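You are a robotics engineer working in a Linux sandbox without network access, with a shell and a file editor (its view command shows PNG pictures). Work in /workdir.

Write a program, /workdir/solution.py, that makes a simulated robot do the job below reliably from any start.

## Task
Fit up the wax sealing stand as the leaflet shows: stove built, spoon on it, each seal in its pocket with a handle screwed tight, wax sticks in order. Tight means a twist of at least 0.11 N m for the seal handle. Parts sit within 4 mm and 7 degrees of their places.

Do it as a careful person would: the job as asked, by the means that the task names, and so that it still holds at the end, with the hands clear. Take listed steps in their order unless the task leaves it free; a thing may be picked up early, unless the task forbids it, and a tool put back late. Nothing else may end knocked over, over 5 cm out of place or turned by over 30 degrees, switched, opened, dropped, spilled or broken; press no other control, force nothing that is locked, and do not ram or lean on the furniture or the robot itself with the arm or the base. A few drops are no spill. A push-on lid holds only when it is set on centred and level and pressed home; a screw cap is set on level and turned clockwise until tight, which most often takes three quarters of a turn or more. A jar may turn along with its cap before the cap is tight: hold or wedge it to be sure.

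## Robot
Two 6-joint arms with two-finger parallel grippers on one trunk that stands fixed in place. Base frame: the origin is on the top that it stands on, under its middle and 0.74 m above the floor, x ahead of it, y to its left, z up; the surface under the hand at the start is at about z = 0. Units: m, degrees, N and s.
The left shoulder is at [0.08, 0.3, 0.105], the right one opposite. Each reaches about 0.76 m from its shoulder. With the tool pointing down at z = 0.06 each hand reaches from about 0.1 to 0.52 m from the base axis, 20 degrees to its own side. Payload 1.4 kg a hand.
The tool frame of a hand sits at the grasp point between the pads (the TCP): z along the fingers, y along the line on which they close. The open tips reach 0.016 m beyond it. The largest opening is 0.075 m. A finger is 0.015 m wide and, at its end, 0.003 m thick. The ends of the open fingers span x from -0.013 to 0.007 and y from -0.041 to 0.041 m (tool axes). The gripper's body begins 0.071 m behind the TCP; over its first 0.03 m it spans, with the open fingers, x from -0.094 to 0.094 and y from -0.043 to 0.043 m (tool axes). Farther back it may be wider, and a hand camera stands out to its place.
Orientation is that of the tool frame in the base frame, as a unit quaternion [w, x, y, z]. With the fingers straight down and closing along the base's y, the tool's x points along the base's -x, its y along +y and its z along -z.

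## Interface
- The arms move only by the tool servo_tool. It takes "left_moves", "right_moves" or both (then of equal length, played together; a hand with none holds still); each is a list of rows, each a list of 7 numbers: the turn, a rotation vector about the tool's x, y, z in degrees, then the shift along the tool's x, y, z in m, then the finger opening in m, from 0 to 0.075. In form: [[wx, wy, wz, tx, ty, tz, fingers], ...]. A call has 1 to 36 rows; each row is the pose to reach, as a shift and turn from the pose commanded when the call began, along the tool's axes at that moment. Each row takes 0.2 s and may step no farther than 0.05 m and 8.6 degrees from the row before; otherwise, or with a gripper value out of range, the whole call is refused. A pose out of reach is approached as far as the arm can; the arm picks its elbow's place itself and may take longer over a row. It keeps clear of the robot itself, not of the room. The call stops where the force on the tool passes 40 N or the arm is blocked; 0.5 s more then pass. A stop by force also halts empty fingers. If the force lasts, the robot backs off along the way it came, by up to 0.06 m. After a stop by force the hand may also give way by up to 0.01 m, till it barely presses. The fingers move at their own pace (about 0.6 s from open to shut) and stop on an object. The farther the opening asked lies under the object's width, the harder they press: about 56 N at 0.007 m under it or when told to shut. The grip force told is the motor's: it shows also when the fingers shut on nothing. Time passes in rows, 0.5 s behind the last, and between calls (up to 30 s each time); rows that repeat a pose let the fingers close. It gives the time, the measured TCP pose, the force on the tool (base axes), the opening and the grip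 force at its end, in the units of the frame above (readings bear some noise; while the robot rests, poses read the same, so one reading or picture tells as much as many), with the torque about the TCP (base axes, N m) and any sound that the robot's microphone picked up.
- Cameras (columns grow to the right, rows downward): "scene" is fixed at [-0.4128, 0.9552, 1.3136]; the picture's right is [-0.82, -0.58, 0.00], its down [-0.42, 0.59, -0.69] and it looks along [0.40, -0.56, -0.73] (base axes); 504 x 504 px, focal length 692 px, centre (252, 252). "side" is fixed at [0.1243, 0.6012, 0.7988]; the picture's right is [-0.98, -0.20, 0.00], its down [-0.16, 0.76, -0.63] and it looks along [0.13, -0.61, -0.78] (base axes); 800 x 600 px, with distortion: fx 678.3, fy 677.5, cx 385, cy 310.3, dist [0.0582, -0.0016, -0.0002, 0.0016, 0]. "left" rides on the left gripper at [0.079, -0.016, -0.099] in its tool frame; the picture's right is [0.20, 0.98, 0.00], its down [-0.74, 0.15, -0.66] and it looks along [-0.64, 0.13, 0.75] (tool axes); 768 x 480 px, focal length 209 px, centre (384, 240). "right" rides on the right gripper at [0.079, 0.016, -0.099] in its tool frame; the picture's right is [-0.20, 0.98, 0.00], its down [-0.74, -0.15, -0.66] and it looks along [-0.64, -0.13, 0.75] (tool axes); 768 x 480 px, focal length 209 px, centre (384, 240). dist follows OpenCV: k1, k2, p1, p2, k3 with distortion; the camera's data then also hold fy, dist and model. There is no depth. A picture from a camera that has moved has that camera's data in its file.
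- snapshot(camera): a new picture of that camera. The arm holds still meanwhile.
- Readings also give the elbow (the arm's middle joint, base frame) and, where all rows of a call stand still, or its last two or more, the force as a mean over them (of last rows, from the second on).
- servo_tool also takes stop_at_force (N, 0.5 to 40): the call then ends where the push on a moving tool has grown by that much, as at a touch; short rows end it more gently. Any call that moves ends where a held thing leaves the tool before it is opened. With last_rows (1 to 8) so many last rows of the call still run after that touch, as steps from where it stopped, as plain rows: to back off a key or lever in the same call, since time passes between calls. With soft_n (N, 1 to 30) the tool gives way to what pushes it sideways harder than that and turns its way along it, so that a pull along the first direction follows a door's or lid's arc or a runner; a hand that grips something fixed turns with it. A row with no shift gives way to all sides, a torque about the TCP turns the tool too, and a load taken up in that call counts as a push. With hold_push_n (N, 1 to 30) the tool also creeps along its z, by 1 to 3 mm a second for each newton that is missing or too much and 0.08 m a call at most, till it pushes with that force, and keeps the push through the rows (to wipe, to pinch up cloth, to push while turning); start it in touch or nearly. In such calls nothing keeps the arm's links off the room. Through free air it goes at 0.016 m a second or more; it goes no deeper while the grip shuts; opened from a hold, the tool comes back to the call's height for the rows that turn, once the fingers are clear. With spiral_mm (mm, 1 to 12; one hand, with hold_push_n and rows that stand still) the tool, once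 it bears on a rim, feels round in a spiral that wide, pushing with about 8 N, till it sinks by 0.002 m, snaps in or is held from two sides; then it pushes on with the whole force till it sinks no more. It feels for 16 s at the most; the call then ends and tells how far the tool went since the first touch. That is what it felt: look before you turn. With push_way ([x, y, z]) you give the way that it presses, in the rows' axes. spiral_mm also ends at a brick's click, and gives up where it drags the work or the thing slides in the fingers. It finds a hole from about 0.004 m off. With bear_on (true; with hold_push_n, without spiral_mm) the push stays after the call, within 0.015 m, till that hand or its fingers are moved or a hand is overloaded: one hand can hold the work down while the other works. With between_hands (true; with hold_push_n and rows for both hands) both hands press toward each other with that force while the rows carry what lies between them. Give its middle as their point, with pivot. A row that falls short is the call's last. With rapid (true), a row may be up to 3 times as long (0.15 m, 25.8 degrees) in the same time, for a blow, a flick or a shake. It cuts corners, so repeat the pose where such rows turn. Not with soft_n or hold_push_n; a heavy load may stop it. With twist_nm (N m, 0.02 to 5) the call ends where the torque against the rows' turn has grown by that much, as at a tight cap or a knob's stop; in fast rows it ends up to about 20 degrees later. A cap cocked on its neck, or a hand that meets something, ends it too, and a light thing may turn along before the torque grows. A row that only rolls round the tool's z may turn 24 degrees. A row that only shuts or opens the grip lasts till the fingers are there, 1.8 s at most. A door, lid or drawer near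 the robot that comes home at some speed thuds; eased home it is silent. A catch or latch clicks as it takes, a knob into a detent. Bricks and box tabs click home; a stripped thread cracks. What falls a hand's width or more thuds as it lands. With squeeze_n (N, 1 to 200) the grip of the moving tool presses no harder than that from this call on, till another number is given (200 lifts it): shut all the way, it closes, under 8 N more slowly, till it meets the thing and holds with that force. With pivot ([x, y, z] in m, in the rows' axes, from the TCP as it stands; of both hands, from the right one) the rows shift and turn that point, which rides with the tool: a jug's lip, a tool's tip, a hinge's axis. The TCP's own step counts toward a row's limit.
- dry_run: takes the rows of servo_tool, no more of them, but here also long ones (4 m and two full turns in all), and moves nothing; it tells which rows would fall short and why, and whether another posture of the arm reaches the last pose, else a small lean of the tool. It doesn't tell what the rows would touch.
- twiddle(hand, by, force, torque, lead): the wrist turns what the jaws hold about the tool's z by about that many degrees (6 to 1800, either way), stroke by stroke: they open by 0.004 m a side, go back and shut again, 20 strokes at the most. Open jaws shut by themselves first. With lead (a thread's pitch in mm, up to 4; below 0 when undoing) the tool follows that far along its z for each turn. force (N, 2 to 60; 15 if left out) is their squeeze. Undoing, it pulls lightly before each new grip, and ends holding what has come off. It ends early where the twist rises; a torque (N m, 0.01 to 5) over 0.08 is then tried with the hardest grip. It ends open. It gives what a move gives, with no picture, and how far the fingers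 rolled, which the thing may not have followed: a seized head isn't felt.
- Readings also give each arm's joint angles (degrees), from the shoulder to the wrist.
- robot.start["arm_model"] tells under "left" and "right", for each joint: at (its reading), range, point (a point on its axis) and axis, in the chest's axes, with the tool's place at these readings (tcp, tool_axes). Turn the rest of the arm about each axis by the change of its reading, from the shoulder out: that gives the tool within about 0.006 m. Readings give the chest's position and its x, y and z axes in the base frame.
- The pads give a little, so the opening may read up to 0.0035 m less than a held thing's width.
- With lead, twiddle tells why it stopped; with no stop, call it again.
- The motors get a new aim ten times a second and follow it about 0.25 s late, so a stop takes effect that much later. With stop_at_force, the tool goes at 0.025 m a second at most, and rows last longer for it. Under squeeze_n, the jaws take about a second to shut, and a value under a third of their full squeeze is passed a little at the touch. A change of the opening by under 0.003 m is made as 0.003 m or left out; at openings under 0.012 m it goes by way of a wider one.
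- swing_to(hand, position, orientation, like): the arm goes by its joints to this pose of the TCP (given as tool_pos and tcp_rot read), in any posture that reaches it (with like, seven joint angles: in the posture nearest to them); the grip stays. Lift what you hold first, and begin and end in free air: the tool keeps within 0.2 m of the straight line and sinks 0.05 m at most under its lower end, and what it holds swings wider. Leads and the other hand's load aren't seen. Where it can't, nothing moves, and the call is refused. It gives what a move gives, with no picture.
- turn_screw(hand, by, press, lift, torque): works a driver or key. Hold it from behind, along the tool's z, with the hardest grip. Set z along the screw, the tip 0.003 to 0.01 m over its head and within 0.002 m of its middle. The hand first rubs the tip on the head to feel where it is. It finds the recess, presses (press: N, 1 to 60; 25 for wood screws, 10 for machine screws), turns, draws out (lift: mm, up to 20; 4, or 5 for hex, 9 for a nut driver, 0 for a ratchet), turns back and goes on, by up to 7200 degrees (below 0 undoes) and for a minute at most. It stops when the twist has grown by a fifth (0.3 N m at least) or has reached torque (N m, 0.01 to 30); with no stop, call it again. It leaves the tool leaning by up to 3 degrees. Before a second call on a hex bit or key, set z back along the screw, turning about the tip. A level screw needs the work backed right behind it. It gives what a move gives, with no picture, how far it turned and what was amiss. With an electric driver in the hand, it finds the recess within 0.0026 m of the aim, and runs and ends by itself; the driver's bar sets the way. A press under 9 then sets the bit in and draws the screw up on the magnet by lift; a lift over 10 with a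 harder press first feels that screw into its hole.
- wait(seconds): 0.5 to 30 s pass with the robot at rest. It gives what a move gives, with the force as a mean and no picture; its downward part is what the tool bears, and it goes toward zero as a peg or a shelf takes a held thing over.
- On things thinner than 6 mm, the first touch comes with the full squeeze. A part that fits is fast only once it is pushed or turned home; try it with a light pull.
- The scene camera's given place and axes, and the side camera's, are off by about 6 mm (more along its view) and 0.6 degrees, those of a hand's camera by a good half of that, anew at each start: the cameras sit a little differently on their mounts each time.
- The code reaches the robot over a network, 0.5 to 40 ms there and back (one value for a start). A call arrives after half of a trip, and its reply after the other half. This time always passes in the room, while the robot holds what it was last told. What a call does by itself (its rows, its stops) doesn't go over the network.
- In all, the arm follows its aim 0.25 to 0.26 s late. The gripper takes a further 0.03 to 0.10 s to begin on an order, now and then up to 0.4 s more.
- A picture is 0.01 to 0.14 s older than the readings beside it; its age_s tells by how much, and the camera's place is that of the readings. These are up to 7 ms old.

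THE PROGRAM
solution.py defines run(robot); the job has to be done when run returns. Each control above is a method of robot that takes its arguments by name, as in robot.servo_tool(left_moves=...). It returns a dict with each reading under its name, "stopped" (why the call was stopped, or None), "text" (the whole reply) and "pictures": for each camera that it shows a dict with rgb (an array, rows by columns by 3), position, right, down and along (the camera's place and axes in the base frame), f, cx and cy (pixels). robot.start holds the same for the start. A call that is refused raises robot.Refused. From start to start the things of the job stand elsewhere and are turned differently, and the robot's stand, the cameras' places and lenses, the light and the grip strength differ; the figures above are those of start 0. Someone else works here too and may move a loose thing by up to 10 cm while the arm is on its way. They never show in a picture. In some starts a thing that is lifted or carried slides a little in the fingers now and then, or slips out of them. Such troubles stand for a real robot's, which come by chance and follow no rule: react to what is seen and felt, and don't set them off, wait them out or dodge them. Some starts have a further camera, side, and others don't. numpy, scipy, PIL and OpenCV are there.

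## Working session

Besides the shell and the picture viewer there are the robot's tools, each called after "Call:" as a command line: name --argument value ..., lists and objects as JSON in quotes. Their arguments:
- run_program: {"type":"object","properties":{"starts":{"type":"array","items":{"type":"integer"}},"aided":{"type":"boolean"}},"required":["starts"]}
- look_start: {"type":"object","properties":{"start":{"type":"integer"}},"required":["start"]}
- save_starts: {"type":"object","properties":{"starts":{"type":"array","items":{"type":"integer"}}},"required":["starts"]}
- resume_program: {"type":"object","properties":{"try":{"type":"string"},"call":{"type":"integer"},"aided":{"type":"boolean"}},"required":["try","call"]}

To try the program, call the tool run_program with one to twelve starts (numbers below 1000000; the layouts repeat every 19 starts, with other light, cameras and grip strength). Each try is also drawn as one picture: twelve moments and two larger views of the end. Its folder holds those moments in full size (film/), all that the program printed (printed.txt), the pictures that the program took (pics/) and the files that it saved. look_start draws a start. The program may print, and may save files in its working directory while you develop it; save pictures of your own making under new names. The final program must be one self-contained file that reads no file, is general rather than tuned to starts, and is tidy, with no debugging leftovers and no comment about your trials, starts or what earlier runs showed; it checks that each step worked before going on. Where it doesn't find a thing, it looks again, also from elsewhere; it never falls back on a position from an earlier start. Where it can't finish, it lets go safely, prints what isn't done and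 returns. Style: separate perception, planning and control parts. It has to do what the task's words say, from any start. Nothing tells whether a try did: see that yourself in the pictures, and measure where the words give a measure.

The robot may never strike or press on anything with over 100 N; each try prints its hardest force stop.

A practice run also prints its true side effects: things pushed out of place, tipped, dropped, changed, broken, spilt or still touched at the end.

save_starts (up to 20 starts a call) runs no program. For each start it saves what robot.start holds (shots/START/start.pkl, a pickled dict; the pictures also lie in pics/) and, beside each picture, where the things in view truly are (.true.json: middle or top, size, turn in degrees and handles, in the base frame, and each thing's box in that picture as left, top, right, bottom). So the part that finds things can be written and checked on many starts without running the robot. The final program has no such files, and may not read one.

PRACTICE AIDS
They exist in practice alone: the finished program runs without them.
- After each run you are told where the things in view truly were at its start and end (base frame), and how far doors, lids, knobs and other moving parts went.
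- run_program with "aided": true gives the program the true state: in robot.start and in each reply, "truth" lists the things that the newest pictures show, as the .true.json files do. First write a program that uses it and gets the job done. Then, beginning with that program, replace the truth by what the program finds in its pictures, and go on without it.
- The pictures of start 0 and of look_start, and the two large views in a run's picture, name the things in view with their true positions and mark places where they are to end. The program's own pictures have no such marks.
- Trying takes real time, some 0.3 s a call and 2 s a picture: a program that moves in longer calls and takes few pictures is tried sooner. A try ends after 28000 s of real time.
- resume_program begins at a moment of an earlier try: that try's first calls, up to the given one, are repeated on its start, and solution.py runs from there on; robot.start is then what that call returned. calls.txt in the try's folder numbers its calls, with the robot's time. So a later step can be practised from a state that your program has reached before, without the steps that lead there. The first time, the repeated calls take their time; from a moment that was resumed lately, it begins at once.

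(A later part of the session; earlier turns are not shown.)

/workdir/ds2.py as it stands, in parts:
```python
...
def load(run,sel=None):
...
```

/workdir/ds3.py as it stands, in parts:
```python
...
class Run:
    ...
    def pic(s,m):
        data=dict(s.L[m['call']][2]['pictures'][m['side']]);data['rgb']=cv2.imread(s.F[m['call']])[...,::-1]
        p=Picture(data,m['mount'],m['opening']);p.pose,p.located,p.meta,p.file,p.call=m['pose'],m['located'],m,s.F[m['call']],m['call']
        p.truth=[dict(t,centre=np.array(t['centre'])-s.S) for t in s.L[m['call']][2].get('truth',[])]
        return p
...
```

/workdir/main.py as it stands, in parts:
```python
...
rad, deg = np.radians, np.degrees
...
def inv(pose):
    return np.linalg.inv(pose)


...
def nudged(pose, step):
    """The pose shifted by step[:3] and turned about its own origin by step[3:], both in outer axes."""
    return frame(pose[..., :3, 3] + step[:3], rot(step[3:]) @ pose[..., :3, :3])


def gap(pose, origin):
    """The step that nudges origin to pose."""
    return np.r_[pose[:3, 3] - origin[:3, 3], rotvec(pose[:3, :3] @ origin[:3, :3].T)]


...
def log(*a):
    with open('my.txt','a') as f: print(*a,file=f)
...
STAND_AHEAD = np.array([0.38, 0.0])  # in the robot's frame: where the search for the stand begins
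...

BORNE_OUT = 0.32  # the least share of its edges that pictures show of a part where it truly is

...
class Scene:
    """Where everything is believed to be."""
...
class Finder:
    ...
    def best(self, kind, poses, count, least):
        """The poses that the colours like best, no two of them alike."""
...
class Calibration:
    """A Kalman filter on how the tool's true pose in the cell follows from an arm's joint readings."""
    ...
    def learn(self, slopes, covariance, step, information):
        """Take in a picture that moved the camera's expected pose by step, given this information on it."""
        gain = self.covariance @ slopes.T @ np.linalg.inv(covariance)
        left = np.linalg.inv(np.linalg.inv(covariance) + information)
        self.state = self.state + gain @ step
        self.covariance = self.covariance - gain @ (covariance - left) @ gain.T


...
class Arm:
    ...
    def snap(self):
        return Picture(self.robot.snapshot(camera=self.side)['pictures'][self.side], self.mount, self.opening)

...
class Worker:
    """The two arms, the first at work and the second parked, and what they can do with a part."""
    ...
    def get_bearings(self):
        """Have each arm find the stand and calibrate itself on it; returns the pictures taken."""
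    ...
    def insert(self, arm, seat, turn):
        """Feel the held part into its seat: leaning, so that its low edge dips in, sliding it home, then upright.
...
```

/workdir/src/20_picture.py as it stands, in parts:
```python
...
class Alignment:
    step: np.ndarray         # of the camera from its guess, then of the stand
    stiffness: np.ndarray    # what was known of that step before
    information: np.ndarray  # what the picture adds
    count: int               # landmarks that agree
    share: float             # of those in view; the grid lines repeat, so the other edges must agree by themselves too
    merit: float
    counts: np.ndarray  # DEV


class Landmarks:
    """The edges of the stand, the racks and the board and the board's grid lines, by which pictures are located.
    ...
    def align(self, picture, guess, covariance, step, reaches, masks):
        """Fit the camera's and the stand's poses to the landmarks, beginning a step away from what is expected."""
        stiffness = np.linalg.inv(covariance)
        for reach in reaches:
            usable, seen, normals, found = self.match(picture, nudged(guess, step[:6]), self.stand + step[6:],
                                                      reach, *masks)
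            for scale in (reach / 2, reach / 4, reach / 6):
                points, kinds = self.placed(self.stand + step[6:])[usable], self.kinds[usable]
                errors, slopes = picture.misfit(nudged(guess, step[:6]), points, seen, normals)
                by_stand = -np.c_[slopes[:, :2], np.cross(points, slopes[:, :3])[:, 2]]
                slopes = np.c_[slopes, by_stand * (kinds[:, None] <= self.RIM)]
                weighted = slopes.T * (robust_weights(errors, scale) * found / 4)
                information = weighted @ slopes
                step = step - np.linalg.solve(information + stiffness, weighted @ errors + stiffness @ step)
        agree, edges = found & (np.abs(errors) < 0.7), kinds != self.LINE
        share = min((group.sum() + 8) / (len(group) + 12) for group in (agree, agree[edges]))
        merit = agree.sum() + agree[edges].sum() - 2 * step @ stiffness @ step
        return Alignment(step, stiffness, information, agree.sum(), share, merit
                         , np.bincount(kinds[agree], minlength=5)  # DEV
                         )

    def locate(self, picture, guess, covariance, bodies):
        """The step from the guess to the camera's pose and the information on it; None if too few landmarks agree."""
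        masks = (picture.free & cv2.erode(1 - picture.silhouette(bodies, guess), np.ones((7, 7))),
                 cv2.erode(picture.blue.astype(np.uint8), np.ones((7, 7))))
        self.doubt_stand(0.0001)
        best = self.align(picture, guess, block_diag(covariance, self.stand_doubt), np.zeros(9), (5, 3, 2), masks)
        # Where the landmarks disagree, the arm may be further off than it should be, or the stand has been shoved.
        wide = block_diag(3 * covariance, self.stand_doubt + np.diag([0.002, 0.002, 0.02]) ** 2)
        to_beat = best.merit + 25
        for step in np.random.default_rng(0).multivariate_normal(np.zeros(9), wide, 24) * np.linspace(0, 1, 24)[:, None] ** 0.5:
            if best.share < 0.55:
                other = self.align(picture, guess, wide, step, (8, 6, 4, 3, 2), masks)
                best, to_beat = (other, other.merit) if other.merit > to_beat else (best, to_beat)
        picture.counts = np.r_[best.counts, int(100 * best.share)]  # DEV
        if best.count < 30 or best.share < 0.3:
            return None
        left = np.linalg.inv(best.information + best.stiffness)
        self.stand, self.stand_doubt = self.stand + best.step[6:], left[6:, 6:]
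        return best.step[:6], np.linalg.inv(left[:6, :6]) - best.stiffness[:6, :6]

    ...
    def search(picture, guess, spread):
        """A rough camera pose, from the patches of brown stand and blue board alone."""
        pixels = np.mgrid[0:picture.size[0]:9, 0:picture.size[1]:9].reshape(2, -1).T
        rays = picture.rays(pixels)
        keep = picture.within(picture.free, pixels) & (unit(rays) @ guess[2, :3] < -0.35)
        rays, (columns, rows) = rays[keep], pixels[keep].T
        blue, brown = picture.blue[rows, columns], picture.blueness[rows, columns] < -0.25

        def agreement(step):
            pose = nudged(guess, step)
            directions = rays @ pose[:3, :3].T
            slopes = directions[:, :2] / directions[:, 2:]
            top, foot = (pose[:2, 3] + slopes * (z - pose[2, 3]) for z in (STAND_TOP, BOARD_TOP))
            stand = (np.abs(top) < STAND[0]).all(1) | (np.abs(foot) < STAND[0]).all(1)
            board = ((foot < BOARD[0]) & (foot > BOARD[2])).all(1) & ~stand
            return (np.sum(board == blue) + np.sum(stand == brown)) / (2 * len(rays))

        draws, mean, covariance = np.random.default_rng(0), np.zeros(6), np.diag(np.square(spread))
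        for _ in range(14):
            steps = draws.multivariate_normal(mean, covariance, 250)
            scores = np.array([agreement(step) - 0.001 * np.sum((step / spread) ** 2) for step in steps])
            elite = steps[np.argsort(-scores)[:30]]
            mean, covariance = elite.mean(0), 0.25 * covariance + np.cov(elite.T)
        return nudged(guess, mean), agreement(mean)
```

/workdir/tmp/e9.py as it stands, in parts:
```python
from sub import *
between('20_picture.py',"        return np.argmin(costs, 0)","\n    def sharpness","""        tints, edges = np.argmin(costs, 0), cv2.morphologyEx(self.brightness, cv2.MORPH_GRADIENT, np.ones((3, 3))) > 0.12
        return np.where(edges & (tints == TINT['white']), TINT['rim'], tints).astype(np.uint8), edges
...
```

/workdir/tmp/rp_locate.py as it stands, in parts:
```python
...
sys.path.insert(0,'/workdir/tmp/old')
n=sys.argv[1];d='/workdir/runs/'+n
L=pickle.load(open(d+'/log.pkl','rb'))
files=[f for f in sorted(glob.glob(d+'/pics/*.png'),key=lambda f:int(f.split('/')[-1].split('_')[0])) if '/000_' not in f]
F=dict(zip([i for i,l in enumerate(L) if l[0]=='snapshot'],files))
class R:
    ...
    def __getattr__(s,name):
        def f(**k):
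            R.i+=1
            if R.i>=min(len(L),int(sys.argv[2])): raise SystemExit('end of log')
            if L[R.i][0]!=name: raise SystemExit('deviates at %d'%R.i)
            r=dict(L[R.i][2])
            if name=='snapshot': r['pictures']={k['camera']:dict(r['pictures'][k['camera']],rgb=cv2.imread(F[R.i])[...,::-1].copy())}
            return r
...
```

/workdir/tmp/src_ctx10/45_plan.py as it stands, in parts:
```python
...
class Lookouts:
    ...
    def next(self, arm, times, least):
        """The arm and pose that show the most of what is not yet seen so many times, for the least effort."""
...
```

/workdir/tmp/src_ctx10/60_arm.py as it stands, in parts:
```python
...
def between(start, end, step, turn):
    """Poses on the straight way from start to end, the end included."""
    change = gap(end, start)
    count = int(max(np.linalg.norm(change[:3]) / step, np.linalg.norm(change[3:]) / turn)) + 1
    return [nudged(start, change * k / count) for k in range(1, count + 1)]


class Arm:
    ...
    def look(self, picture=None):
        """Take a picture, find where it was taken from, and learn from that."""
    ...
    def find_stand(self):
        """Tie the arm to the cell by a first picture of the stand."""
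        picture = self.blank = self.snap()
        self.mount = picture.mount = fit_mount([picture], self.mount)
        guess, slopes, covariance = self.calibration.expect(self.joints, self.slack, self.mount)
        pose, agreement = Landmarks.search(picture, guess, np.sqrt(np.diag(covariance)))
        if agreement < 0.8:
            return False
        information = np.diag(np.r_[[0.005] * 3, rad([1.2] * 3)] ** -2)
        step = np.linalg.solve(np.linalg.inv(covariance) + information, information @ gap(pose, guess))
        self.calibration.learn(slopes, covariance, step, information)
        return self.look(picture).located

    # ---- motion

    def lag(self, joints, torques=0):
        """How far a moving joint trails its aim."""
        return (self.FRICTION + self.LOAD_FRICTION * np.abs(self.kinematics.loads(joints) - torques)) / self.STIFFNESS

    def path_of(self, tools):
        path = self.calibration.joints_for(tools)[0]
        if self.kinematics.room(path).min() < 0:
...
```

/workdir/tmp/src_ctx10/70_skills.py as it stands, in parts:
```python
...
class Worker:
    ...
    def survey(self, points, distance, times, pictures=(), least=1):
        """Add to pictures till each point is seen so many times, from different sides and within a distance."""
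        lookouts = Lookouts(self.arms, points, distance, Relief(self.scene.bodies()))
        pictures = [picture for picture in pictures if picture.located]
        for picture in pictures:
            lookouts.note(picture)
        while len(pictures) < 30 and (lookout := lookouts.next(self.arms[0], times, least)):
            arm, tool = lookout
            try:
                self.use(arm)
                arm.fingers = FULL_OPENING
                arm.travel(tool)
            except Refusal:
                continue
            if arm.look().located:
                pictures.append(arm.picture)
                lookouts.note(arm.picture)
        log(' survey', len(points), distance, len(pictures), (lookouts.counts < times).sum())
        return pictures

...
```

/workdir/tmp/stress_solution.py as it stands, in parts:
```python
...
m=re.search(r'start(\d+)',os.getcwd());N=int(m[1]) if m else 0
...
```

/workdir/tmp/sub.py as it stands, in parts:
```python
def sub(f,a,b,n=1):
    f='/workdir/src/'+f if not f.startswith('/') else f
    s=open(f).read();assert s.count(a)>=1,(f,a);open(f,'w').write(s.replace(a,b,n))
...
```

```bash
cd /workdir; cat > tmp/d7.py <<'E'
from ds3 import *
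import time
np.set_printoptions(precision=1,suppress=True,linewidth=200)
S=[];t0=time.time()
for n in sys.argv[1:]:
    R=Run(n);D=pickle.load(open(f'tmp/rp/{n}/locs.pkl','rb'));M={m['call']:m for m in R.M}
    for r in D:
        p=R.pic(M[r['call']]);L=Landmarks();L.stand,L.stand_doubt=r['stand'].copy(),r['sd'].copy()
        p.free=np.unpackbits(r['bare']).reshape(p.free.shape)
        calls=[];al=L.align
        def align(*a):
            x=al(*a);calls.append(x);return x
        L.align=align
        f=L.locate(p,r['guess'],r['cov'],[])
        S.append((calls[0].share,calls[0].count,len(calls)))
        d=None if not f or r['step'] is None else f[0]-r['step']
        if len(calls)>1 and calls[0].count>12 or (not f)!=(r['step'] is None) or d is not None and (np.linalg.norm(d[:3])>.0005):
            print(n,r['call'],M[r['call']]['side'],'old',r['counts'],'first',calls[0].counts,'%.2f'%calls[0].share,'new',p.counts,len(calls),'diff',None if d is None else np.r_[d[:3]*1e3,deg(d[3:])],(L.stand-r['after'])*1e3,bool(f))
S=np.array(S);print(len(S),(np.percentile(S[S[:,1]>=30,0],[1,2,5,10,25,50,75])*100),(S[:,2]>1).mean(),time.time()-t0)
E
./py tmp/d7.py 023_start1012 023_start40 > tmp/o1.txt & ./py tmp/d7.py 023_start43 023_start39 > tmp/o2.txt; wait; cat tmp/o1.txt tmp/o2.txt
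```

```text
023_start1012 8 left old [ 18   6   7  20 107] first [ 18   6   7  20 107] 0.21 new [ 93  16  60  13 187  67] 2 diff [1.1 3.  0.5 0.4 0.3 0. ] [ 0.1 -0.1 -0.3] True
023_start1012 283 right old [ 23   5   0   6 181] first [ 23   5   0   6 180] 0.55 new [ 23   5   0   6 180  54] 25 diff [-0.  0. -0. -0. -0. -0.] [-0. -0. -0.] True
023_start1012 393 right old [ 0  0  0 14 16] first [ 0  0  0 14 16] 0.54 new [ 0  0  0 14 16 54] 25 diff [-0. -0.  0. -0. -0.  0.] [0. 0. 0.] True
023_start1012 397 right old [ 0  0  0 16 13] first [ 0  0  0 16 13] 0.54 new [ 0  0  0 16 13 53] 25 diff None [0. 0. 0.] False
023_start1012 405 right old [  0   0   0  15 190] first [  0   0   0  15 190] 0.41 new [  0   0   0  15 190  41] 25 diff [-0.  0. -0. -0. -0.  0.] [0. 0. 0.] True
023_start1012 410 right old [  0   0   0  17 177] first [  0   0   0  17 177] 0.49 new [  0   0   0  17 177  49] 25 diff [ 0.  0. -0. -0.  0.  0.] [0. 0. 0.] True
023_start1012 413 right old [  0   0   0  19 211] first [  0   0   0  19 211] 0.47 new [  0   0   0  19 211  46] 25 diff [ 0. -0. -0.  0. -0. -0.] [0. 0. 0.] True
023_start1012 415 right old [  0   8   0  15 272] first [  0   8   0  15 272] 0.48 new [  0   8   0  15 272  48] 25 diff [ 0.  0. -0. -0.  0. -0.] [ 0. -0. -0.] True
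023_start1012 417 right old [  0   0   0  15 298] first [  0   0   0  15 298] 0.36 new [  0   0   0  15 298  35] 25 diff [ 0. -0. -0.  0.  0. -0.] [0. 0. 0.] True
023_start1012 419 right old [  0   0   0  12 224] first [  0   0   0  12 224] 0.32 new [  0   0   0  12 224  32] 25 diff [ 0.  0. -0. -0.  0.  0.] [0. 0. 0.] True
023_start1012 424 right old [  0   0   0   7 277] first [  0   0   0   7 277] 0.38 new [  0   0   0   7 277  37] 25 diff [-0.  0. -0. -0. -0. -0.] [0. 0. 0.] True
023_start1012 427 right old [  0   0   0   3 234] first [  0   0   0   3 234] 0.31 new [  0   0   0   3 234  31] 25 diff [-0.  0.  0. -0.  0.  0.] [0. 0. 0.] True
023_start1012 430 right old [  0   0   0   0 214] first [  0   0   0   0 214] 0.24 new [  0   0   0   0 214  24] 25 diff None [0. 0. 0.] False
023_start1012 435 right old [  0   0   0   2 269] first [  0   0   0   2 269] 0.26 new [  0   0   0   2 269  25] 25 diff None [0. 0. 0.] False
023_start1012 451 right old [  0  19   0   9 199] first [  0  19   0   9 199] 0.52 new [  0  19   0   9 199  52] 25 diff [ 0.  0. -0. -0.  0.  0.] [ 0.  0. -0.] True
023_start1012 453 right old [  0   9   0   5 188] first [  0   9   0   5 188] 0.36 new [  0   9   0   5 188  36] 25 diff [ 0.  0. -0. -0.  0.  0.] [-0. -0.  0.] True
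023_start1012 455 right old [  0  11   0   7 177] first [  0  11   0   7 177] 0.50 new [  0  11   0   7 177  50] 25 diff [ 0.  0.  0. -0.  0.  0.] [0. 0. 0.] True
023_start1012 457 right old [  0  10   0   3 177] first [  0  10   0   3 177] 0.44 new [  0  10   0   3 177  43] 25 diff [ 0. -0.  0.  0. -0. -0.] [0. 0. 0.] True
023_start1012 460 right old [  0  19   0   9 198] first [  0  19   0   9 198] 0.51 new [  0  19   0   9 198  50] 25 diff [ 0. -0.  0.  0.  0. -0.] [-0. -0.  0.] True
023_start1012 475 right old [ 0  0  0  3 10] first [ 0  0  0  3 10] 0.46 new [ 0  0  0  3 10 45] 25 diff None [0. 0. 0.] False
023_start1012 480 right old [ 0  0  0  0 16] first [ 0  0  0  0 16] 0.33 new [ 0  0  0  0 16 33] 25 diff None [0. 0. 0.] False
023_start1012 558 right old [  0   0   0   7 211] first [  0   0   0   7 211] 0.28 new [  0   0   0   7 211  28] 25 diff None [0. 0. 0.] False
023_start1012 563 right old [  0   0   0  12 207] first [  0   0   0  12 207] 0.41 new [  0   0   0  12 207  40] 25 diff [-0.  0. -0. -0. -0. -0.] [0. 0. 0.] True
023_start1012 566 right old [  0   0   0   5 240] first [  0   0   0   5 240] 0.23 new [  0   0   0   5 240  23] 25 diff None [0. 0. 0.] False
023_start1012 569 right old [  0   8   0  10 273] first [  0   8   0  10 273] 0.40 new [  0   8   0  10 273  40] 25 diff [ 0. -0. -0. -0. -0.  0.] [ 0. -0. -0.] True
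023_start1012 571 right old [  0   0   0  14 295] first [  0   0   0  14 295] 0.34 new [  0   0   0  14 295  33] 25 diff [-0.  0.  0. -0. -0. -0.] [0. 0. 0.] True
023_start1012 573 right old [  0   0   0   5 224] first [  0   0   0   5 224] 0.21 new [  0   0   0   5 224  20] 25 diff None [0. 0. 0.] False
023_start1012 578 right old [  0   0   0   5 276] first [  0   0   0   5 276] 0.32 new [  0   0   0   5 276  31] 25 diff [-0. -0.  0. -0.  0.  0.] [0. 0. 0.] True
023_start1012 581 right old [  0   0   0   0 238] first [  0   0   0   0 238] 0.24 new [  0   0   0   0 238  23] 25 diff None [0. 0. 0.] False
023_start1012 584 right old [  0   0   0   0 216] first [  0   0   0   0 216] 0.24 new [  0   0   0   0 216  24] 25 diff None [0. 0. 0.] False
023_start1012 589 right old [  0   0   0   2 269] first [  0   0   0   2 269] 0.26 new [  0   0   0   2 269  26] 25 diff None [0. 0. 0.] False
023_start1012 659 right old [  0  10   0   3 176] first [  0  10   0   3 176] 0.36 new [  0  10   0   3 176  35] 25 diff [-0.  0.  0. -0. -0.  0.] [ 0. -0.  0.] True
023_start40 184 right old [ 14   2   0   6 134] first [ 14   2   0   6 134] 0.43 new [ 14   2   0   6 134  43] 25 diff [-0. -0.  0. -0. -0.  0.] [ 0. -0.  0.] True
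023_start40 186 right old [  0   0   0   1 113] first [  0   0   0   1 111] 0.23 new [  0   0   0   1 111  23] 25 diff None [0. 0. 0.] False
023_start40 188 right old [ 0  0  0  1 77] first [ 0  0  0  1 77] 0.27 new [ 0  0  0  1 77 27] 25 diff None [0. 0. 0.] False
023_start40 190 right old [ 0  0  0  5 88] first [ 0  0  0  5 87] 0.39 new [ 0  0  0  5 87 39] 25 diff [-0.  0. -0.  0. -0.  0.] [0. 0. 0.] True
023_start40 192 right old [ 0  0  0  3 92] first [ 0  0  0  3 92] 0.33 new [ 0  0  0  3 92 33] 25 diff [ 0.  0.  0. -0.  0.  0.] [0. 0. 0.] True
023_start40 195 right old [ 15   1   0   7 124] first [ 15   1   0   7 124] 0.45 new [ 15   1   0   7 124  44] 25 diff [ 0. -0.  0.  0.  0.  0.] [ 0. -0.  0.] True
023_start40 240 right old [ 34   9   0  13 192] first [ 34   9   0  13 192] 0.53 new [ 34   9   0  13 192  53] 25 diff [-0.  0. -0. -0. -0. -0.] [-0. -0.  0.] True
023_start40 242 right old [ 26   7   0   3 171] first [ 26   7   0   3 171] 0.47 new [ 26   7   0   3 171  46] 25 diff [ 0.  0. -0. -0. -0. -0.] [0. 0. 0.] True
023_start40 244 right old [ 12   0   0  16 159] first [ 12   0   0  15 157] 0.54 new [ 12   0   0  15 157  53] 25 diff [-0. -0.  0.  0. -0. -0.] [ 0. -0.  0.] True
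023_start40 262 right old [  0   6   0   9 217] first [  0   6   0   9 217] 0.40 new [  0   6   0   9 217  39] 25 diff [ 0. -0. -0.  0.  0.  0.] [-0. -0.  0.] True
023_start40 264 right old [  0   3   0   7 210] first [  0   3   0   7 209] 0.32 new [  0   3   0   7 209  31] 25 diff [ 0.  0.  0. -0.  0. -0.] [ 0.  0. -0.] True
023_start40 266 right old [  0   0   0   5 199] first [  0   0   0   5 199] 0.24 new [  0   0   0   5 199  23] 25 diff None [-0. -0. -0.] False
023_start40 269 right old [  5   4   0   9 208] first [  5   4   0   9 209] 0.40 new [  5   4   0   9 209  40] 25 diff [ 0.  0. -0.  0.  0.  0.] [-0. -0.  0.] True
023_start40 286 right old [  0   0   0  22 211] first [  0   0   0  22 212] 0.50 new [  0   0   0  22 212  50] 25 diff [ 0. -0. -0.  0.  0.  0.] [0. 0. 0.] True
023_start40 288 right old [  0   0   0  14 206] first [  0   0   0  14 206] 0.37 new [  0   0   0  14 206  37] 25 diff [-0. -0.  0. -0. -0. -0.] [0. 0. 0.] True
023_start40 290 right old [  0   0   0  12 192] first [  0   0   0  12 193] 0.34 new [  0   0   0  12 193  33] 25 diff [-0. -0.  0.  0. -0. -0.] [0. 0. 0.] True
023_start40 297 right old [  0  12   0   7 197] first [  0  12   0   7 200] 0.38 new [  0  12   0   7 200  38] 25 diff [-0.  0. -0. -0. -0.  0.] [-0.  -0.   0.3] True
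023_start40 305 right old [  0   0   0  13 232] first [  0   0   0  13 232] 0.34 new [  0   0   0  13 232  34] 25 diff [ 0. -0. -0.  0.  0.  0.] [0. 0. 0.] True
023_start40 307 right old [  0   0   0  11 218] first [  0   0   0  11 219] 0.32 new [  0   0   0  11 219  32] 25 diff [ 0.  0.  0. -0.  0.  0.] [0. 0. 0.] True
023_start40 319 right old [29 24  8  1 38] first [29 24  8  1 38] 0.53 new [29 24  8  1 38 53] 25 diff [ 0.  0.  0. -0. -0.  0.] [0. 0. 0.] True
023_start40 328 right old [28  9  7  4 28] first [28  9  7  4 28] 0.53 new [28  9  7  4 28 53] 25 diff [-0.  0. -0.  0.  0. -0.] [-0.  0.  0.] True
023_start40 393 right old [  0   0   0   0 279] first [  0   0   0   0 280] 0.13 new [  0   0   0   0 280  13] 25 diff None [0. 0. 0.] False
023_start40 395 right old [  0   0   0   2 262] first [  0   0   0   2 264] 0.17 new [  0   0   0   2 264  16] 25 diff None [0. 0. 0.] False
023_start40 397 right old [  0   0   0   0 252] first [  0   0   0   0 254] 0.16 new [  0   0   0   0 254  15] 25 diff None [0. 0. 0.] False
023_start40 399 right old [  0   0   0   0 247] first [  0   0   0   0 249] 0.16 new [  0   0   0   0 249  15] 25 diff None [0. 0. 0.] False
023_start40 402 right old [  0   0   0   0 271] first [  0   0   0   0 273] 0.13 new [  0   0   0   0 273  12] 25 diff None [0. 0. 0.] False
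023_start40 408 left old [  0  15   0   6 195] first [  0  15   0   6 192] 0.49 new [  0  15   0   6 192  49] 25 diff [-0.  0. -0. -0. -0.  0.] [-0.  0. -0.] True
023_start40 420 left old [  0  15   0   5 185] first [  0  15   0   6 185] 0.49 new [  0  15   0   6 185  49] 25 diff [-0. -0. -0.  0.  0.  0.] [-0. -0. -0.] True
023_start40 429 right old [ 0  1  0  6 20] first [ 0  1  0  6 20] 0.54 new [ 0  1  0  6 20 53] 25 diff None [0. 0. 0.] False
023_start40 434 right old [ 0  2  0  3 15] first [ 0  2  0  3 15] 0.50 new [ 0  2  0  3 15 50] 25 diff None [0. 0. 0.] False
023_start40 496 right old [  0   0   0  21 243] first [  0   0   0  21 244] 0.45 new [  0   0   0  21 244  45] 25 diff [ 0. -0. -0.  0.  0. -0.] [0. 0. 0.] True
023_start40 498 right old [  0   0   0  12 230] first [  0   0   0  12 230] 0.35 new [  0   0   0  12 230  35] 25 diff [-0.  0.  0. -0. -0. -0.] [0. 0. 0.] True
023_start40 500 right old [  0   0   0  11 215] first [  0   0   0  11 215] 0.37 new [  0   0   0  11 215  36] 25 diff [-0. -0.  0. -0. -0. -0.] [0. 0. 0.] True
023_start40 503 right old [  0   0   0  19 240] first [  0   0   0  19 241] 0.42 new [  0   0   0  19 241  41] 25 diff [ 0. -0. -0.  0.  0. -0.] [0. 0. 0.] True
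023_start40 518 right old [ 0  0  0  0 24] first [ 0  0  0  0 24] 0.40 new [ 0  0  0  0 24 40] 25 diff None [0. 0. 0.] False
023_start40 545 right old [ 0  0  0  0 27] first [ 0  0  0  0 27] 0.40 new [ 0  0  0  0 27 40] 25 diff None [0. 0. 0.] False
023_start40 547 right old [ 0  0  0  0 34] first [ 0  0  0  0 34] 0.40 new [ 0  0  0  0 34 40] 25 diff [ 0. -0.  0. -0. -0.  0.] [0. 0. 0.] True
023_start40 605 right old [  0   9   0   0 170] first [  0   9   0   0 171] 0.40 new [  0   9   0   0 171  39] 25 diff [-0.  0.  0. -0. -0.  0.] [-0.  0.  0.] True
023_start40 654 right old [ 27   2   0   0 158] first [ 26   2   0   0 158] 0.44 new [ 26   2   0   0 158  44] 25 diff [ 0.  0. -0. -0.  0. -0.] [-0.  0.  0.] True
023_start40 668 right old [ 25   8  10   0 195] first [ 25   8  10   0 195] 0.53 new [ 25   8  10   0 195  52] 25 diff [-0.  0. -0. -0. -0. -0.] [-0. -0. -0.] True
023_start40 684 right old [ 27   0   0   0 168] first [ 27   0   0   0 168] 0.45 new [ 27   0   0   0 168  45] 25 diff [ 0.  0. -0. -0.  0.  0.] [-0. -0. -0.] True
023_start40 700 right old [ 23   1   0   0 159] first [ 23   1   0   0 159] 0.40 new [ 23   1   0   0 159  39] 25 diff [-0.  0.  0. -0. -0. -0.] [ 0.  0. -0.] True
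023_start40 714 right old [ 25   1   0   0 159] first [ 25   1   0   0 159] 0.43 new [ 25   1   0   0 159  43] 25 diff [ 0. -0. -0.  0. -0.  0.] [-0. -0.  0.] True
023_start40 763 right old [ 25   2   0   0 166] first [ 27   2   0   0 166] 0.45 new [ 27   2   0   0 166  44] 25 diff [-0. -0.  0.  0. -0.  0.] [ 0. -0.  0.] True
023_start40 836 right old [  5   6   0   8 123] first [  5   6   0   8 123] 0.51 new [  5   6   0   8 123  50] 25 diff [-0. -0. -0.  0. -0. -0.] [0. 0. 0.] True
620 [21.  24.3 36.6 50.7 65.1 75.7 80.4] 0.12741935483870967 43.57183337211609
023_start43 8 left old [ 23   3  20  19 109] first [ 23   2  20  19 107] 0.25 new [ 96  21  53  11 190  67] 2 diff [0.8 3.9 0.6 0.5 0.2 0. ] [ 0.1 -0.  -0.6] True
023_start43 32 left old [  0   0  50  39 121] first [ 0  0  5 11 70] 0.21 new [  0   0  50  45 128  88] 2 diff [ 0.8 -1.1 -0.2  0.2  0.2  0.1] [0. 0. 0.] True
023_start43 211 right old [20  4  0  7 83] first [20  4  0  7 83] 0.36 new [20  4  0  7 83 36] 25 diff [ 0.  0.  0. -0.  0.  0.] [-0. -0. -0.] True
023_start43 259 right old [  0   0   0   4 171] first [  0   0   0   4 171] 0.33 new [  0   0   0   4 171  33] 25 diff [ 0. -0. -0.  0.  0.  0.] [0. 0. 0.] True
023_start43 261 right old [  0   0   0   5 154] first [  0   0   0   5 154] 0.38 new [  0   0   0   5 154  38] 25 diff [-0.  0. -0.  0. -0. -0.] [0. 0. 0.] True
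023_start43 353 right old [  0   0   0  13 194] first [  0   0   0  13 194] 0.38 new [  0   0   0  13 194  38] 25 diff [ 0.  0. -0. -0.  0. -0.] [0. 0. 0.] True
023_start43 358 right old [  0   0   0  17 166] first [  0   0   0  17 166] 0.47 new [  0   0   0  17 166  47] 25 diff [ 0.  0. -0. -0.  0. -0.] [0. 0. 0.] True
023_start43 361 right old [  0   0   0  16 205] first [  0   0   0  16 205] 0.42 new [  0   0   0  16 205  42] 25 diff [-0. -0.  0.  0.  0.  0.] [0. 0. 0.] True
023_start43 364 right old [  0   9   0   6 274] first [  0   9   0   6 274] 0.36 new [  0   9   0   6 274  35] 25 diff [-0. -0.  0.  0.  0.  0.] [-0. -0.  0.] True
023_start43 366 right old [  0   0   0   5 301] first [  0   0   0   5 301] 0.21 new [  0   0   0   5 301  20] 25 diff None [0. 0. 0.] False
023_start43 372 right old [  0   6   0  13 255] first [  0   6   0  13 256] 0.39 new [  0   6   0  13 256  39] 25 diff [ 0. -0. -0.  0.  0.  0.] [-0. -0. -0.] True
023_start43 375 right old [  0   0   0   2 277] first [  0   0   0   2 277] 0.24 new [  0   0   0   2 277  24] 25 diff None [0. 0. 0.] False
023_start43 378 right old [  0   0   0   2 240] first [  0   0   0   2 240] 0.28 new [  0   0   0   2 240  27] 25 diff None [0. 0. 0.] False
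023_start43 381 right old [  0   0   0   0 212] first [  0   0   0   0 212] 0.24 new [  0   0   0   0 212  23] 25 diff None [0. 0. 0.] False
023_start43 386 right old [  0   0   0   4 281] first [  0   0   0   4 281] 0.28 new [  0   0   0   4 281  27] 25 diff None [0. 0. 0.] False
023_start43 471 right old [  0   0   0   4 220] first [  0   0   0   4 220] 0.23 new [  0   0   0   4 220  23] 25 diff None [0. 0. 0.] False
023_start43 476 right old [  0   0   0   2 207] first [  0   0   0   2 207] 0.20 new [  0   0   0   2 207  20] 25 diff None [0. 0. 0.] False
023_start43 479 right old [  0   0   0   3 240] first [  0   0   0   3 240] 0.21 new [  0   0   0   3 240  20] 25 diff None [0. 0. 0.] False
023_start43 482 right old [  0   9   0   2 278] first [  0   9   0   2 278] 0.29 new [  0   9   0   2 278  28] 25 diff None [ 0.   0.1 -0.3] False
023_start43 484 right old [  0   0   0   5 299] first [  0   0   0   5 299] 0.20 new [  0   0   0   5 299  20] 25 diff None [0. 0. 0.] False
023_start43 490 right old [  0   5   0  15 258] first [  0   5   0  15 258] 0.39 new [  0   5   0  15 258  38] 25 diff [-0. -0. -0.  0. -0.  0.] [0. 0. 0.] True
023_start43 493 right old [  0   0   0   1 276] first [  0   0   0   0 277] 0.20 new [  0   0   0   0 277  19] 25 diff None [0. 0. 0.] False
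023_start43 496 right old [  0   0   0   0 245] first [  0   0   0   0 245] 0.22 new [  0   0   0   0 245  22] 25 diff None [0. 0. 0.] False
023_start43 499 right old [  0   0   0   0 218] first [  0   0   0   0 218] 0.24 new [  0   0   0   0 218  23] 25 diff None [0. 0. 0.] False
023_start43 504 right old [  0   0   0   0 270] first [  0   0   0   0 270] 0.21 new [  0   0   0   0 270  20] 25 diff None [0. 0. 0.] False
023_start43 576 right old [  0  11   0   9 188] first [  0  11   0   9 189] 0.47 new [  0  11   0   9 189  46] 25 diff [ 0. -0. -0.  0.  0. -0.] [-0. -0. -0.] True
023_start39 183 right old [40 16  0  3 73] first [40 16  0  3 73] 0.52 new [40 16  0  3 73 51] 25 diff [ 0.  0.  0. -0.  0.  0.] [-0. -0. -0.] True
023_start39 196 right old [ 0  6  0 16 87] first [ 0  6  0 16 87] 0.50 new [ 0  6  0 16 87 50] 25 diff [ 0. -0.  0.  0. -0. -0.] [-0. -0.  0.] True
023_start39 204 right old [24  7  0  4 89] first [24  7  0  4 89] 0.54 new [24  7  0  4 89 53] 25 diff [-0. -0.  0.  0. -0.  0.] [ 0. -0. -0.] True
023_start39 226 right old [ 0  0  0  8 99] first [ 0  0  0  8 98] 0.44 new [ 0  0  0  8 98 44] 25 diff [ 0. -0.  0.  0.  0.  0.] [0. 0. 0.] True
023_start39 279 right old [  0   6   0  11 283] first [  0   6   0  11 283] 0.36 new [  0   6   0  11 283  35] 25 diff [-0.  0.  0. -0.  0.  0.] [-0.  0.  0.] True
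023_start39 281 right old [  4  15   0   5 229] first [  4  15   0   5 229] 0.44 new [  4  15   0   5 229  44] 25 diff [-0. -0. -0.  0. -0.  0.] [0. 0. 0.] True
023_start39 283 right old [  2  23   0   9 263] first [  2  23   0   9 263] 0.52 new [  2  23   0   9 263  51] 25 diff [ 0.  0. -0. -0.  0.  0.] [-0. -0. -0.] True
023_start39 306 right old [  0   7   0  11 245] first [  0   7   0  10 245] 0.45 new [  0   7   0  10 245  44] 25 diff [-0. -0. -0.  0.  0. -0.] [-0. -0. -0.] True
023_start39 312 right old [  0  13   0  12 249] first [  0  13   0  13 247] 0.47 new [  0  13   0  13 247  46] 25 diff [ 0.  0.  0. -0.  0. -0.] [-0. -0.  0.] True
023_start39 314 right old [  0  12   0   0 234] first [  0  12   0   0 234] 0.34 new [  0  12   0   0 234  33] 25 diff [-0. -0.  0.  0. -0. -0.] [0. 0. 0.] True
023_start39 316 right old [  0   0   0   5 220] first [  0   0   0   4 217] 0.21 new [  0   0   0   4 217  20] 25 diff None [-0. -0.  0.] False
023_start39 319 right old [  0  14   0   1 244] first [  0  14   0   1 243] 0.37 new [  0  14   0   1 243  36] 25 diff [ 0.  0.  0. -0. -0. -0.] [0. 0. 0.] True
023_start39 409 right old [  0   1   0  20 211] first [  0   2   0  20 208] 0.36 new [  0   2   0  20 208  36] 25 diff [-0. -0.  0.  0. -0. -0.] [ 0. -0.  0.] True
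023_start39 411 right old [  0   2   0   2 210] first [  0   2   0   2 209] 0.16 new [  0   2   0   2 209  15] 25 diff None [ 0.  -0.   0.1] False
023_start39 413 right old [  0   2   0   0 203] first [  0   2   0   0 202] 0.13 new [  0   2   0   0 202  13] 25 diff None [-0.   0.  -0.1] False
023_start39 416 right old [  0   0   0   7 210] first [  0   0   0   7 210] 0.19 new [  0   0   0   7 210  18] 25 diff None [0. 0. 0.] False
023_start39 505 right old [ 18   3   0   3 218] first [ 18   3   0   3 218] 0.51 new [ 18   3   0   3 218  50] 25 diff [-0.  0.  0.  0. -0.  0.] [ 0.  0. -0.] True
023_start39 509 right old [ 19   3   0   4 214] first [ 19   3   0   4 214] 0.54 new [ 19   3   0   4 214  53] 25 diff [-0.  0.  0.  0. -0.  0.] [ 0. -0. -0.] True
023_start39 515 right old [  0   0   0   0 141] first [  0   0   0   0 140] 0.17 new [  0   0   0   0 140  17] 25 diff None [0. 0. 0.] False
023_start39 520 right old [  0   0   0   5 117] first [  0   0   0   5 117] 0.31 new [  0   0   0   5 117  30] 25 diff [-0. -0.  0.  0. -0. -0.] [0. 0. 0.] True
023_start39 523 right old [  0   0   0   3 136] first [  0   0   0   3 135] 0.23 new [  0   0   0   3 135  23] 25 diff None [0. 0. 0.] False
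023_start39 525 right old [  0   0   0   2 172] first [  0   0   0   2 172] 0.20 new [  0   0   0   2 172  19] 25 diff None [0. 0. 0.] False
023_start39 527 right old [  0   0   0  10 164] first [  0   0   0  10 164] 0.32 new [  0   0   0  10 164  31] 25 diff [ 0. -0.  0.  0.  0.  0.] [0. 0. 0.] True
023_start39 529 right old [  0   0   0   2 244] first [  0   0   0   2 244] 0.17 new [  0   0   0   2 244  16] 25 diff None [0. 0. 0.] False
023_start39 540 right old [  0   0   0  11 102] first [  0   0   0  11 102] 0.51 new [  0   0   0  11 102  51] 25 diff [-0.  0.  0. -0. -0. -0.] [0. 0. 0.] True
023_start39 617 right old [  0  12   0   0 199] first [  0  12   0   0 197] 0.51 new [  0  12   0   0 197  51] 25 diff [-0. -0. -0. -0.  0.  0.] [-0.  0.  0.] True
535 [19.5 20.7 33.6 56.1 67.6 77.4 82.9] 0.09906542056074766 33.18081283569336
```

```bash
cd /workdir; cat > tmp/e.py <<'E'
from sub import *
sub('20_picture.py',"""        agree, edges = found & (np.abs(errors) < 0.7), kinds != self.LINE
        share = min((group.sum() + 8) / (len(group) + 12) for group in (agree, agree[edges]))
        merit = agree.sum() + agree[edges].sum() - 2 * step @ stiffness @ step
        return Alignment(step, stiffness, information, agree.sum(), share, merit
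                         , np.bincount(kinds[agree], minlength=5)  # DEV
                         )
""","""        agree = found & (np.abs(errors) < 0.7)
        share = min((group.sum() + 15) / (len(group) + 20) for group in (agree, agree[kinds <= self.RACK]))
        merit = agree.sum() + agree[kinds != self.LINE].sum() - 2 * step @ stiffness @ step
        Alignment.last = np.bincount(kinds[agree], minlength=5)  # DEV
        return Alignment(step, stiffness, information, agree.sum(), share, merit)
""")
sub('20_picture.py',"    counts: np.ndarray  # DEV\n","    def __post_init__(self): self.counts = Alignment.last  # DEV\n")
sub('20_picture.py',"the grid lines repeat, so the other edges must agree by themselves too","the grid repeats, so the stand and the racks must agree by themselves")
sub('20_picture.py',"""        to_beat = best.merit + 25
        for step in np.random.default_rng(0).multivariate_normal(np.zeros(9), wide, 24) * np.linspace(0, 1, 24)[:, None] ** 0.5:
            if best.share < 0.55:
                other = self.align(picture, guess, wide, step, (8, 6, 4, 3, 2), masks)
""","""        draws, to_beat = np.random.default_rng(0), best.merit + 25
        for size in np.linspace(0, 1, 24):
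            if best.share < 0.5:
                step = draws.multivariate_normal(np.zeros(9), size * wide)
                other = self.align(picture, guess, wide, step, (8, 6, 4, 3, 2), masks)
""")
sub('20_picture.py',"best.share < 0.3:","best.share < 0.35:")
between('60_arm.py',"        pose, agreement = Landmarks.search","    # ---- motion",'''        information = np.diag(np.r_[[0.005] * 3, rad([1.2] * 3)] ** -2)
        rough = gap(Landmarks.search(picture, guess, np.sqrt(np.diag(covariance))), guess)
        step = np.linalg.solve(np.linalg.inv(covariance) + information, information @ rough)
        self.calibration.learn(slopes, covariance, step, information)
        if not self.look(picture).located:
            self.calibration = Calibration(self.kinematics, STAND_AHEAD)
        return picture.located

''')
sub('20_picture.py',"return nudged(guess, mean), agreement(mean)","return nudged(guess, mean)")
E
cd tmp && ../py e.py && cd .. && ./build.sh; ./py tmp/d7.py 023_start1012 023_start40 > tmp/o1.txt & ./py tmp/d7.py 023_start43 023_start39 > tmp/o2.txt; wait; cat tmp/o1.txt tmp/o2.txt
```

```text
023_start1012 8 left old [ 18   6   7  20 107] first [ 18   6   7  20 107] 0.19 new [ 93  16  60  13 187  74] 2 diff [1.1 3.  0.5 0.4 0.3 0. ] [ 0.1 -0.1 -0.3] True
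620 [57.3 58.3 61.9 65.8 74.3 78.8 82.5] 0.004838709677419355 20.933789253234863
023_start43 8 left old [ 23   3  20  19 109] first [ 23   2  20  19 107] 0.24 new [ 96  21  53  11 190  74] 2 diff [0.8 3.9 0.6 0.5 0.2 0. ] [ 0.1 -0.  -0.6] True
023_start43 32 left old [  0   0  50  39 121] first [ 0  0  5 11 70] 0.28 new [  0   0  50  45 128  88] 2 diff [ 0.8 -1.1 -0.2  0.2  0.2  0.1] [0. 0. 0.] True
023_start39 316 right old [  0   0   0   5 220] first [  0   0   0   4 217] 0.45 new [  0   0   0   4 217  45] 25 diff [-0. -0.  0.  0. -0. -0.] [-0. -0. -0.] True
535 [61.3 64.1 68.8 73.  75.5 81.1 84.9] 0.005607476635514018 18.33324122428894
```

```bash
cd /workdir; cat > tmp/anchor.py <<'E'
"""replay the bearings of runs through the present code, also with other colour casts"""
import sys,pickle,os,glob,cv2,numpy as np
sys.path.insert(0,'/workdir')
import main
from main import *
main.log=lambda *a:None
rng=np.random.default_rng(int(sys.argv[2]))
for d in sorted(glob.glob('/workdir/runs/'+sys.argv[1])):
    L=pickle.load(open(d+'/log.pkl','rb'))
    files=[f for f in sorted(glob.glob(d+'/pics/*.png'),key=lambda f:int(f.split('/')[-1].split('_')[0])) if '/000_' not in f]
    F=dict(zip([i for i,l in enumerate(L) if l[0]=='snapshot'],files))
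    gain={s:np.exp(rng.normal(size=3)*.05+rng.normal()*np.array([.07,0,-.07])+rng.normal()*.15) if int(sys.argv[2]) else 1 for s in ('left','right')}
    class R:
        start=L[0][2];i=0
        class Refused(Exception):pass
        def __getattr__(s,name):
            def f(**k):
                if name=='dry_run': return {'text':''}
                R.i+=1
                while L[R.i][0]=='dry_run': R.i+=1
                if L[R.i][0]!=name: raise IndexError('deviates at %d'%R.i)
                r=dict(L[R.i][2])
                if name=='snapshot': r['pictures']={k['camera']:dict(r['pictures'][k['camera']],rgb=(cv2.imread(F[R.i])[...,::-1]*gain[k['camera']]).clip(0,255).astype(np.uint8))}
                return r
            return f
    out=[];_l=Landmarks.locate
    def locate(s,p,*a):
        n=[];al=s.align;s.align=lambda *b:(n.append(1),al(*b))[1]
        r=_l(s,p,*a);del s.align;out.append('%d:%d%s'%(len(n),p.counts[-1],'' if r else '!!'));return r
    Landmarks.locate=locate
    try: Worker(R(),Scene()).get_bearings()
    except Exception as e: out.append(repr(e))
    Landmarks.locate=_l
    print(d[-13:],*out)
E
./py tmp/anchor.py '02*' 0 > tmp/o1.txt & ./py tmp/anchor.py '02*' 1 > tmp/o2.txt; wait; paste tmp/o1.txt tmp/o2.txt
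```

```text
s/020_start49 1:78 1:83 1:76 1:79 1:84 1:83 1:78 1:85	s/020_start49 1:77 1:84 1:76 1:78 1:84 1:84 1:78 1:85
s/020_start50 1:76 1:76 1:76 1:75 1:85 1:82 1:73 1:78	s/020_start50 1:76 1:75 1:77 1:75 1:85 1:82 1:74 1:78
s/020_start71 1:76 1:81 1:75 1:74 1:68 1:69 1:61 1:67	s/020_start71 1:77 1:81 1:76 1:74 1:69 1:69 1:63 1:67
s/020_start75 1:70 1:76 1:70 1:70 1:76 1:81 1:75 1:81	s/020_start75 1:70 1:77 1:70 1:71 1:76 1:81 1:74 1:81
s/021_start26 1:79 1:81 1:78 1:77 1:77 1:81 1:79 1:79	s/021_start26 1:79 1:80 1:78 1:77 1:77 1:81 1:79 1:79
s/021_start32 1:78 1:81 1:71 1:75 1:87 1:80 1:76 1:83	s/021_start32 1:78 1:81 1:70 1:76 1:87 1:81 1:76 1:83
s/021_start34 1:77 1:82 1:73 1:76 1:82 1:86 1:79 1:80	s/021_start34 1:77 1:82 1:73 1:76 1:82 1:86 1:79 1:81
s/021_start88 1:76 2:72 1:71 1:71 1:86 1:77 1:70 1:77	s/021_start88 1:77 2:74 1:72 1:71 1:87 1:76 1:69 1:77
s/022_start32 1:73 1:81 1:70 1:75 1:86 1:80 1:76 1:83	s/022_start32 1:74 1:81 1:70 1:76 1:87 1:80 1:76 1:83
s/022_start35 1:82 1:80 1:78 1:74 1:73 1:78 1:72 1:76	s/022_start35 1:83 1:80 1:78 1:74 1:72 1:77 1:73 1:76
s/022_start36 1:70 1:76 1:70 1:68 1:82 1:76 1:70 1:72	s/022_start36 1:70 1:76 1:71 1:69 1:81 1:76 1:70 1:72
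s/022_start38 1:73 1:75 1:73 1:72 1:79 1:76 1:69 1:75	s/022_start38 1:72 1:75 1:72 1:73 1:79 1:76 1:69 1:75
s/022_start39 1:76 1:78 1:71 1:71 2:78 1:80 1:76 1:84	s/022_start39 2:76 1:78 1:71 1:72 1:79 1:79 1:77 1:84
s/022_start41 1:70 1:77 1:67 1:67 2:77 1:77 1:72 1:75	s/022_start41 1:70 1:77 1:67 1:67 1:51 1:76 1:71 1:75
s/022_start43 1:80 1:77 1:74 1:76 1:80 1:79 1:73 1:80	s/022_start43 1:80 1:78 1:74 1:76 1:80 1:79 1:72 1:80
s/022_start46 1:77 1:80 1:77 1:78 1:63 1:68 1:59 1:63	s/022_start46 1:77 1:79 1:77 1:78 1:62 1:68 1:60 1:64
023_start1011 1:74 1:83 1:75 1:79 1:71 1:82 1:74 1:77	023_start1011 1:74 1:83 1:76 1:80 1:71 1:82 1:74 1:76
023_start1012 1:74 1:80 2:74 1:74 1:83 1:88 1:79 1:84	023_start1012 1:74 1:81 2:75 1:73 9:84 1:88 1:80 1:84
023_start1013 1:79 1:83 1:79 1:77 1:77 1:70 1:62 1:69	023_start1013 1:79 1:82 1:78 1:77 1:76 1:70 1:63 1:68
023_start1014 1:73 1:76 1:65 1:70 1:79 1:82 1:75 1:85	023_start1014 1:72 1:76 1:65 1:70 1:78 1:82 1:75 1:85
s/023_start38 1:73 1:78 1:73 1:74 1:77 1:77 1:68 1:77	s/023_start38 1:72 1:78 1:73 1:74 1:77 1:77 1:69 1:78
s/023_start39 1:77 1:76 1:73 1:73 1:77 1:79 1:76 1:82	s/023_start39 1:77 1:76 1:73 1:73 1:76 1:79 1:76 1:81
s/023_start40 1:75 1:75 1:77 1:75 1:71 1:72 1:69 1:64	s/023_start40 1:75 1:76 1:77 1:75 2:71 1:71 1:69 1:66
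s/023_start43 1:77 1:76 2:75 1:76 1:80 1:79 1:74 1:78	s/023_start43 1:78 1:76 2:75 1:77 1:81 1:78 1:74 1:78
```

```bash
cd /workdir; cat > tmp/e.py <<'E'
from sub import *
sub('20_picture.py',"best.share < 0.5:","best.share < 0.58:")
sub('70_skills.py',"""        while len(pictures) < 30 and (lookout := lookouts.next(self.arms[0], times, least)):
            arm, tool = lookout
""","""        for arm, tool in itertools.islice(iter(lambda: lookouts.next(self.arms[0], times, least), None), 30):
""")
E
grep -n "class Lookouts" -A48 src/45_plan.py; ls runs/023_start43; head -c 1500 runs/023_start43/calls.txt; cat runs/023_start43/printed.txt; cat runs/023_start43/pics/005_left.json
```

```text
220:class Lookouts:
221-    """The tool poses from which the arms can take pictures, and which of some points each would show."""
222-
223-    def __init__(self, arms, points, distance, relief):
224-        self.points, self.distance, columns = points, distance, []
225-        for arm in arms:
226-            tools = camera_stations(arm)
227-            tools = tools[(np.linalg.norm(tools[:, None, :2, 3] - points[:, :2], axis=2) < 0.15).any(1)]
228-            costs = rate(arm, tools, FULL_OPENING, relief, 0.025)
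229-            tools, costs = tools[np.isfinite(costs)], costs[np.isfinite(costs)]
230-            columns.append((np.full(len(tools), arm), tools, costs, arm.calibration.joints_for(tools)[0],
231-                            carry(tools, arm.mount[:3, 3]), arm.blank.shows(points, distance, tools @ arm.mount)))
232-        self.arms, self.tools, self.costs, self.joints, self.eyes, self.fresh = map(np.concatenate, zip(*columns))
233-        self.counts = np.zeros(len(points))
234-
235-    def note(self, picture):
236-        """Count what a picture shows; from about the same side it need not be seen again."""
237-        shown = np.flatnonzero(picture.shows(self.points, self.distance))
238-        self.counts[shown] += 1
239-        apart = angle_between(self.eyes[:, None] - self.points[shown], picture.pose[:3, 3] - self.points[shown])
240-        self.fresh[:, shown] &= apart > rad(17)
241-
242-    def next(self, arm, times, least):
243-        """The arm and pose that show the most of what is not yet seen so many times, for the least effort."""
244-        gains = self.fresh @ np.clip(times - self.counts, 0, None)
245-        effort = 1 + self.costs + np.where(self.arms == arm, np.abs(self.joints - arm.joints).max(1), 6)
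246-        if gains.max(initial=0) < least:
247-            return None
248-        best = np.argmax(np.where(gains >= least, gains / effort, 0))
249-        self.fresh[best] = False
250-        return self.arms[best], self.tools[best]
251-
252-
253-STROKE_STEPS = 64  # to a full turn
254-STROKE_ROOM = 0.01  # beside each finger on the way back
255-
256-
257-def plan_strokes(arms, axis, relief):
258-    """The arm and the longest clockwise arc of tool poses around a handle that stands at the pose axis."""
259-    best = (0, None, None)
260-    grasps = pinches(raised(0.055), 0.026, 0.008, 0.004, (10, 20, 30, 40))
261-    for arm, grasp in itertools.product(arms, grasps.tools):
262-        back = heading(arm.calibration.state[:2] - axis[:2, 3]) - heading(axis[:3, 0])
263-        tools = axis @ turns(STROKE_STEPS, back)[::-1] @ grasp
264-        costs = rate_grasps(arm, tools, 0.026, relief, STROKE_ROOM, 0.02)
265-        for first, count in itertools.product(range(STROKE_STEPS), range(7, 29)):
266-            arc = np.arange(first, min(first + count, STROKE_STEPS))
267-            merit = len(arc) - 4 * costs[arc].mean()
268-            if best[1] is None and np.isfinite(merit) or merit > best[0] and best[1]:
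calls.txt
film
film.png
log.pkl
moves.txt
my.txt
pics
pics.pkl
printed.txt
solution.py
1 2.2 s servo_tool
2 4.5 s servo_tool
3 7.7 s servo_tool
4 7.7 s snapshot
5 11.6 s servo_tool
6 11.6 s snapshot
7 15.2 s servo_tool
8 15.2 s snapshot
9 18.6 s servo_tool
10 18.7 s snapshot
11 24.0 s servo_tool
12 27.1 s servo_tool
13 27.2 s snapshot
14 30.9 s servo_tool
15 31.0 s snapshot
16 34.4 s servo_tool
17 34.4 s snapshot
18 37.8 s servo_tool
19 37.8 s snapshot
20 39.6 s dry_run
21 43.1 s servo_tool
22 43.1 s snapshot
23 44.0 s dry_run
24 47.9 s servo_tool
25 48.0 s snapshot
26 54.2 s servo_tool
27 54.2 s snapshot
28 58.1 s servo_tool
29 58.1 s snapshot
30 63.6 s servo_tool
31 68.0 s servo_tool
32 68.0 s snapshot
33 71.4 s servo_tool
34 71.4 s snapshot
35 75.0 s servo_tool
36 75.0 s snapshot
37 81.0 s servo_tool
38 81.0 s snapshot
39 87.7 s servo_tool
40 91.7 s servo_tool
41 91.7 s snapshot
42 125.4 s servo_tool
43 125.9 s dry_run
44 130.6 s servo_tool
45 130.7 s snapshot
46 130.7 s dry_run
47 132.3 s servo_tool
48 132.3 s snapshot
49 132.4 s dry_run
50 133.9 s servo_tool
51 134.0 s snapshot
52 134.1 s dry_run
53 135.8 s servo_tool
54 135.9 s dry_run
55 138.0 s servo_tool
56 138.0 s snapshot
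57 138.8 s dry_run
58 144.1 s servo_tool
59 144.2 s snapshot
60 145.8 s servo_tool
61 145.8 s snapshot
62 147.4 s servo_tool
63 147.4 s snapshot
64 152.4 s servo_tool
65 152.4 s snapshot
66 154.0 s servo_tool
67 154.1 s snapshot
68 155.7 s servo_tool
69 156.6 s servo_tool
70 156.6 s snapshot
71 158.8 s servo_tool
72 158.8 s snapshot
73 164.6 s servo_tool
74 164.6 s snapshot
75 166.2The stand is fitted up.
{"position": [0.2271, 0.151, 0.2548], "right": [0.2017, 0.9787, -0.0386], "down": [0.6181, -0.0966, 0.7801], "along": [0.7598, -0.1812, -0.6244], "f": 208.7, "cx": 384.0, "cy": 240.0, "age_s": 0.048}
```

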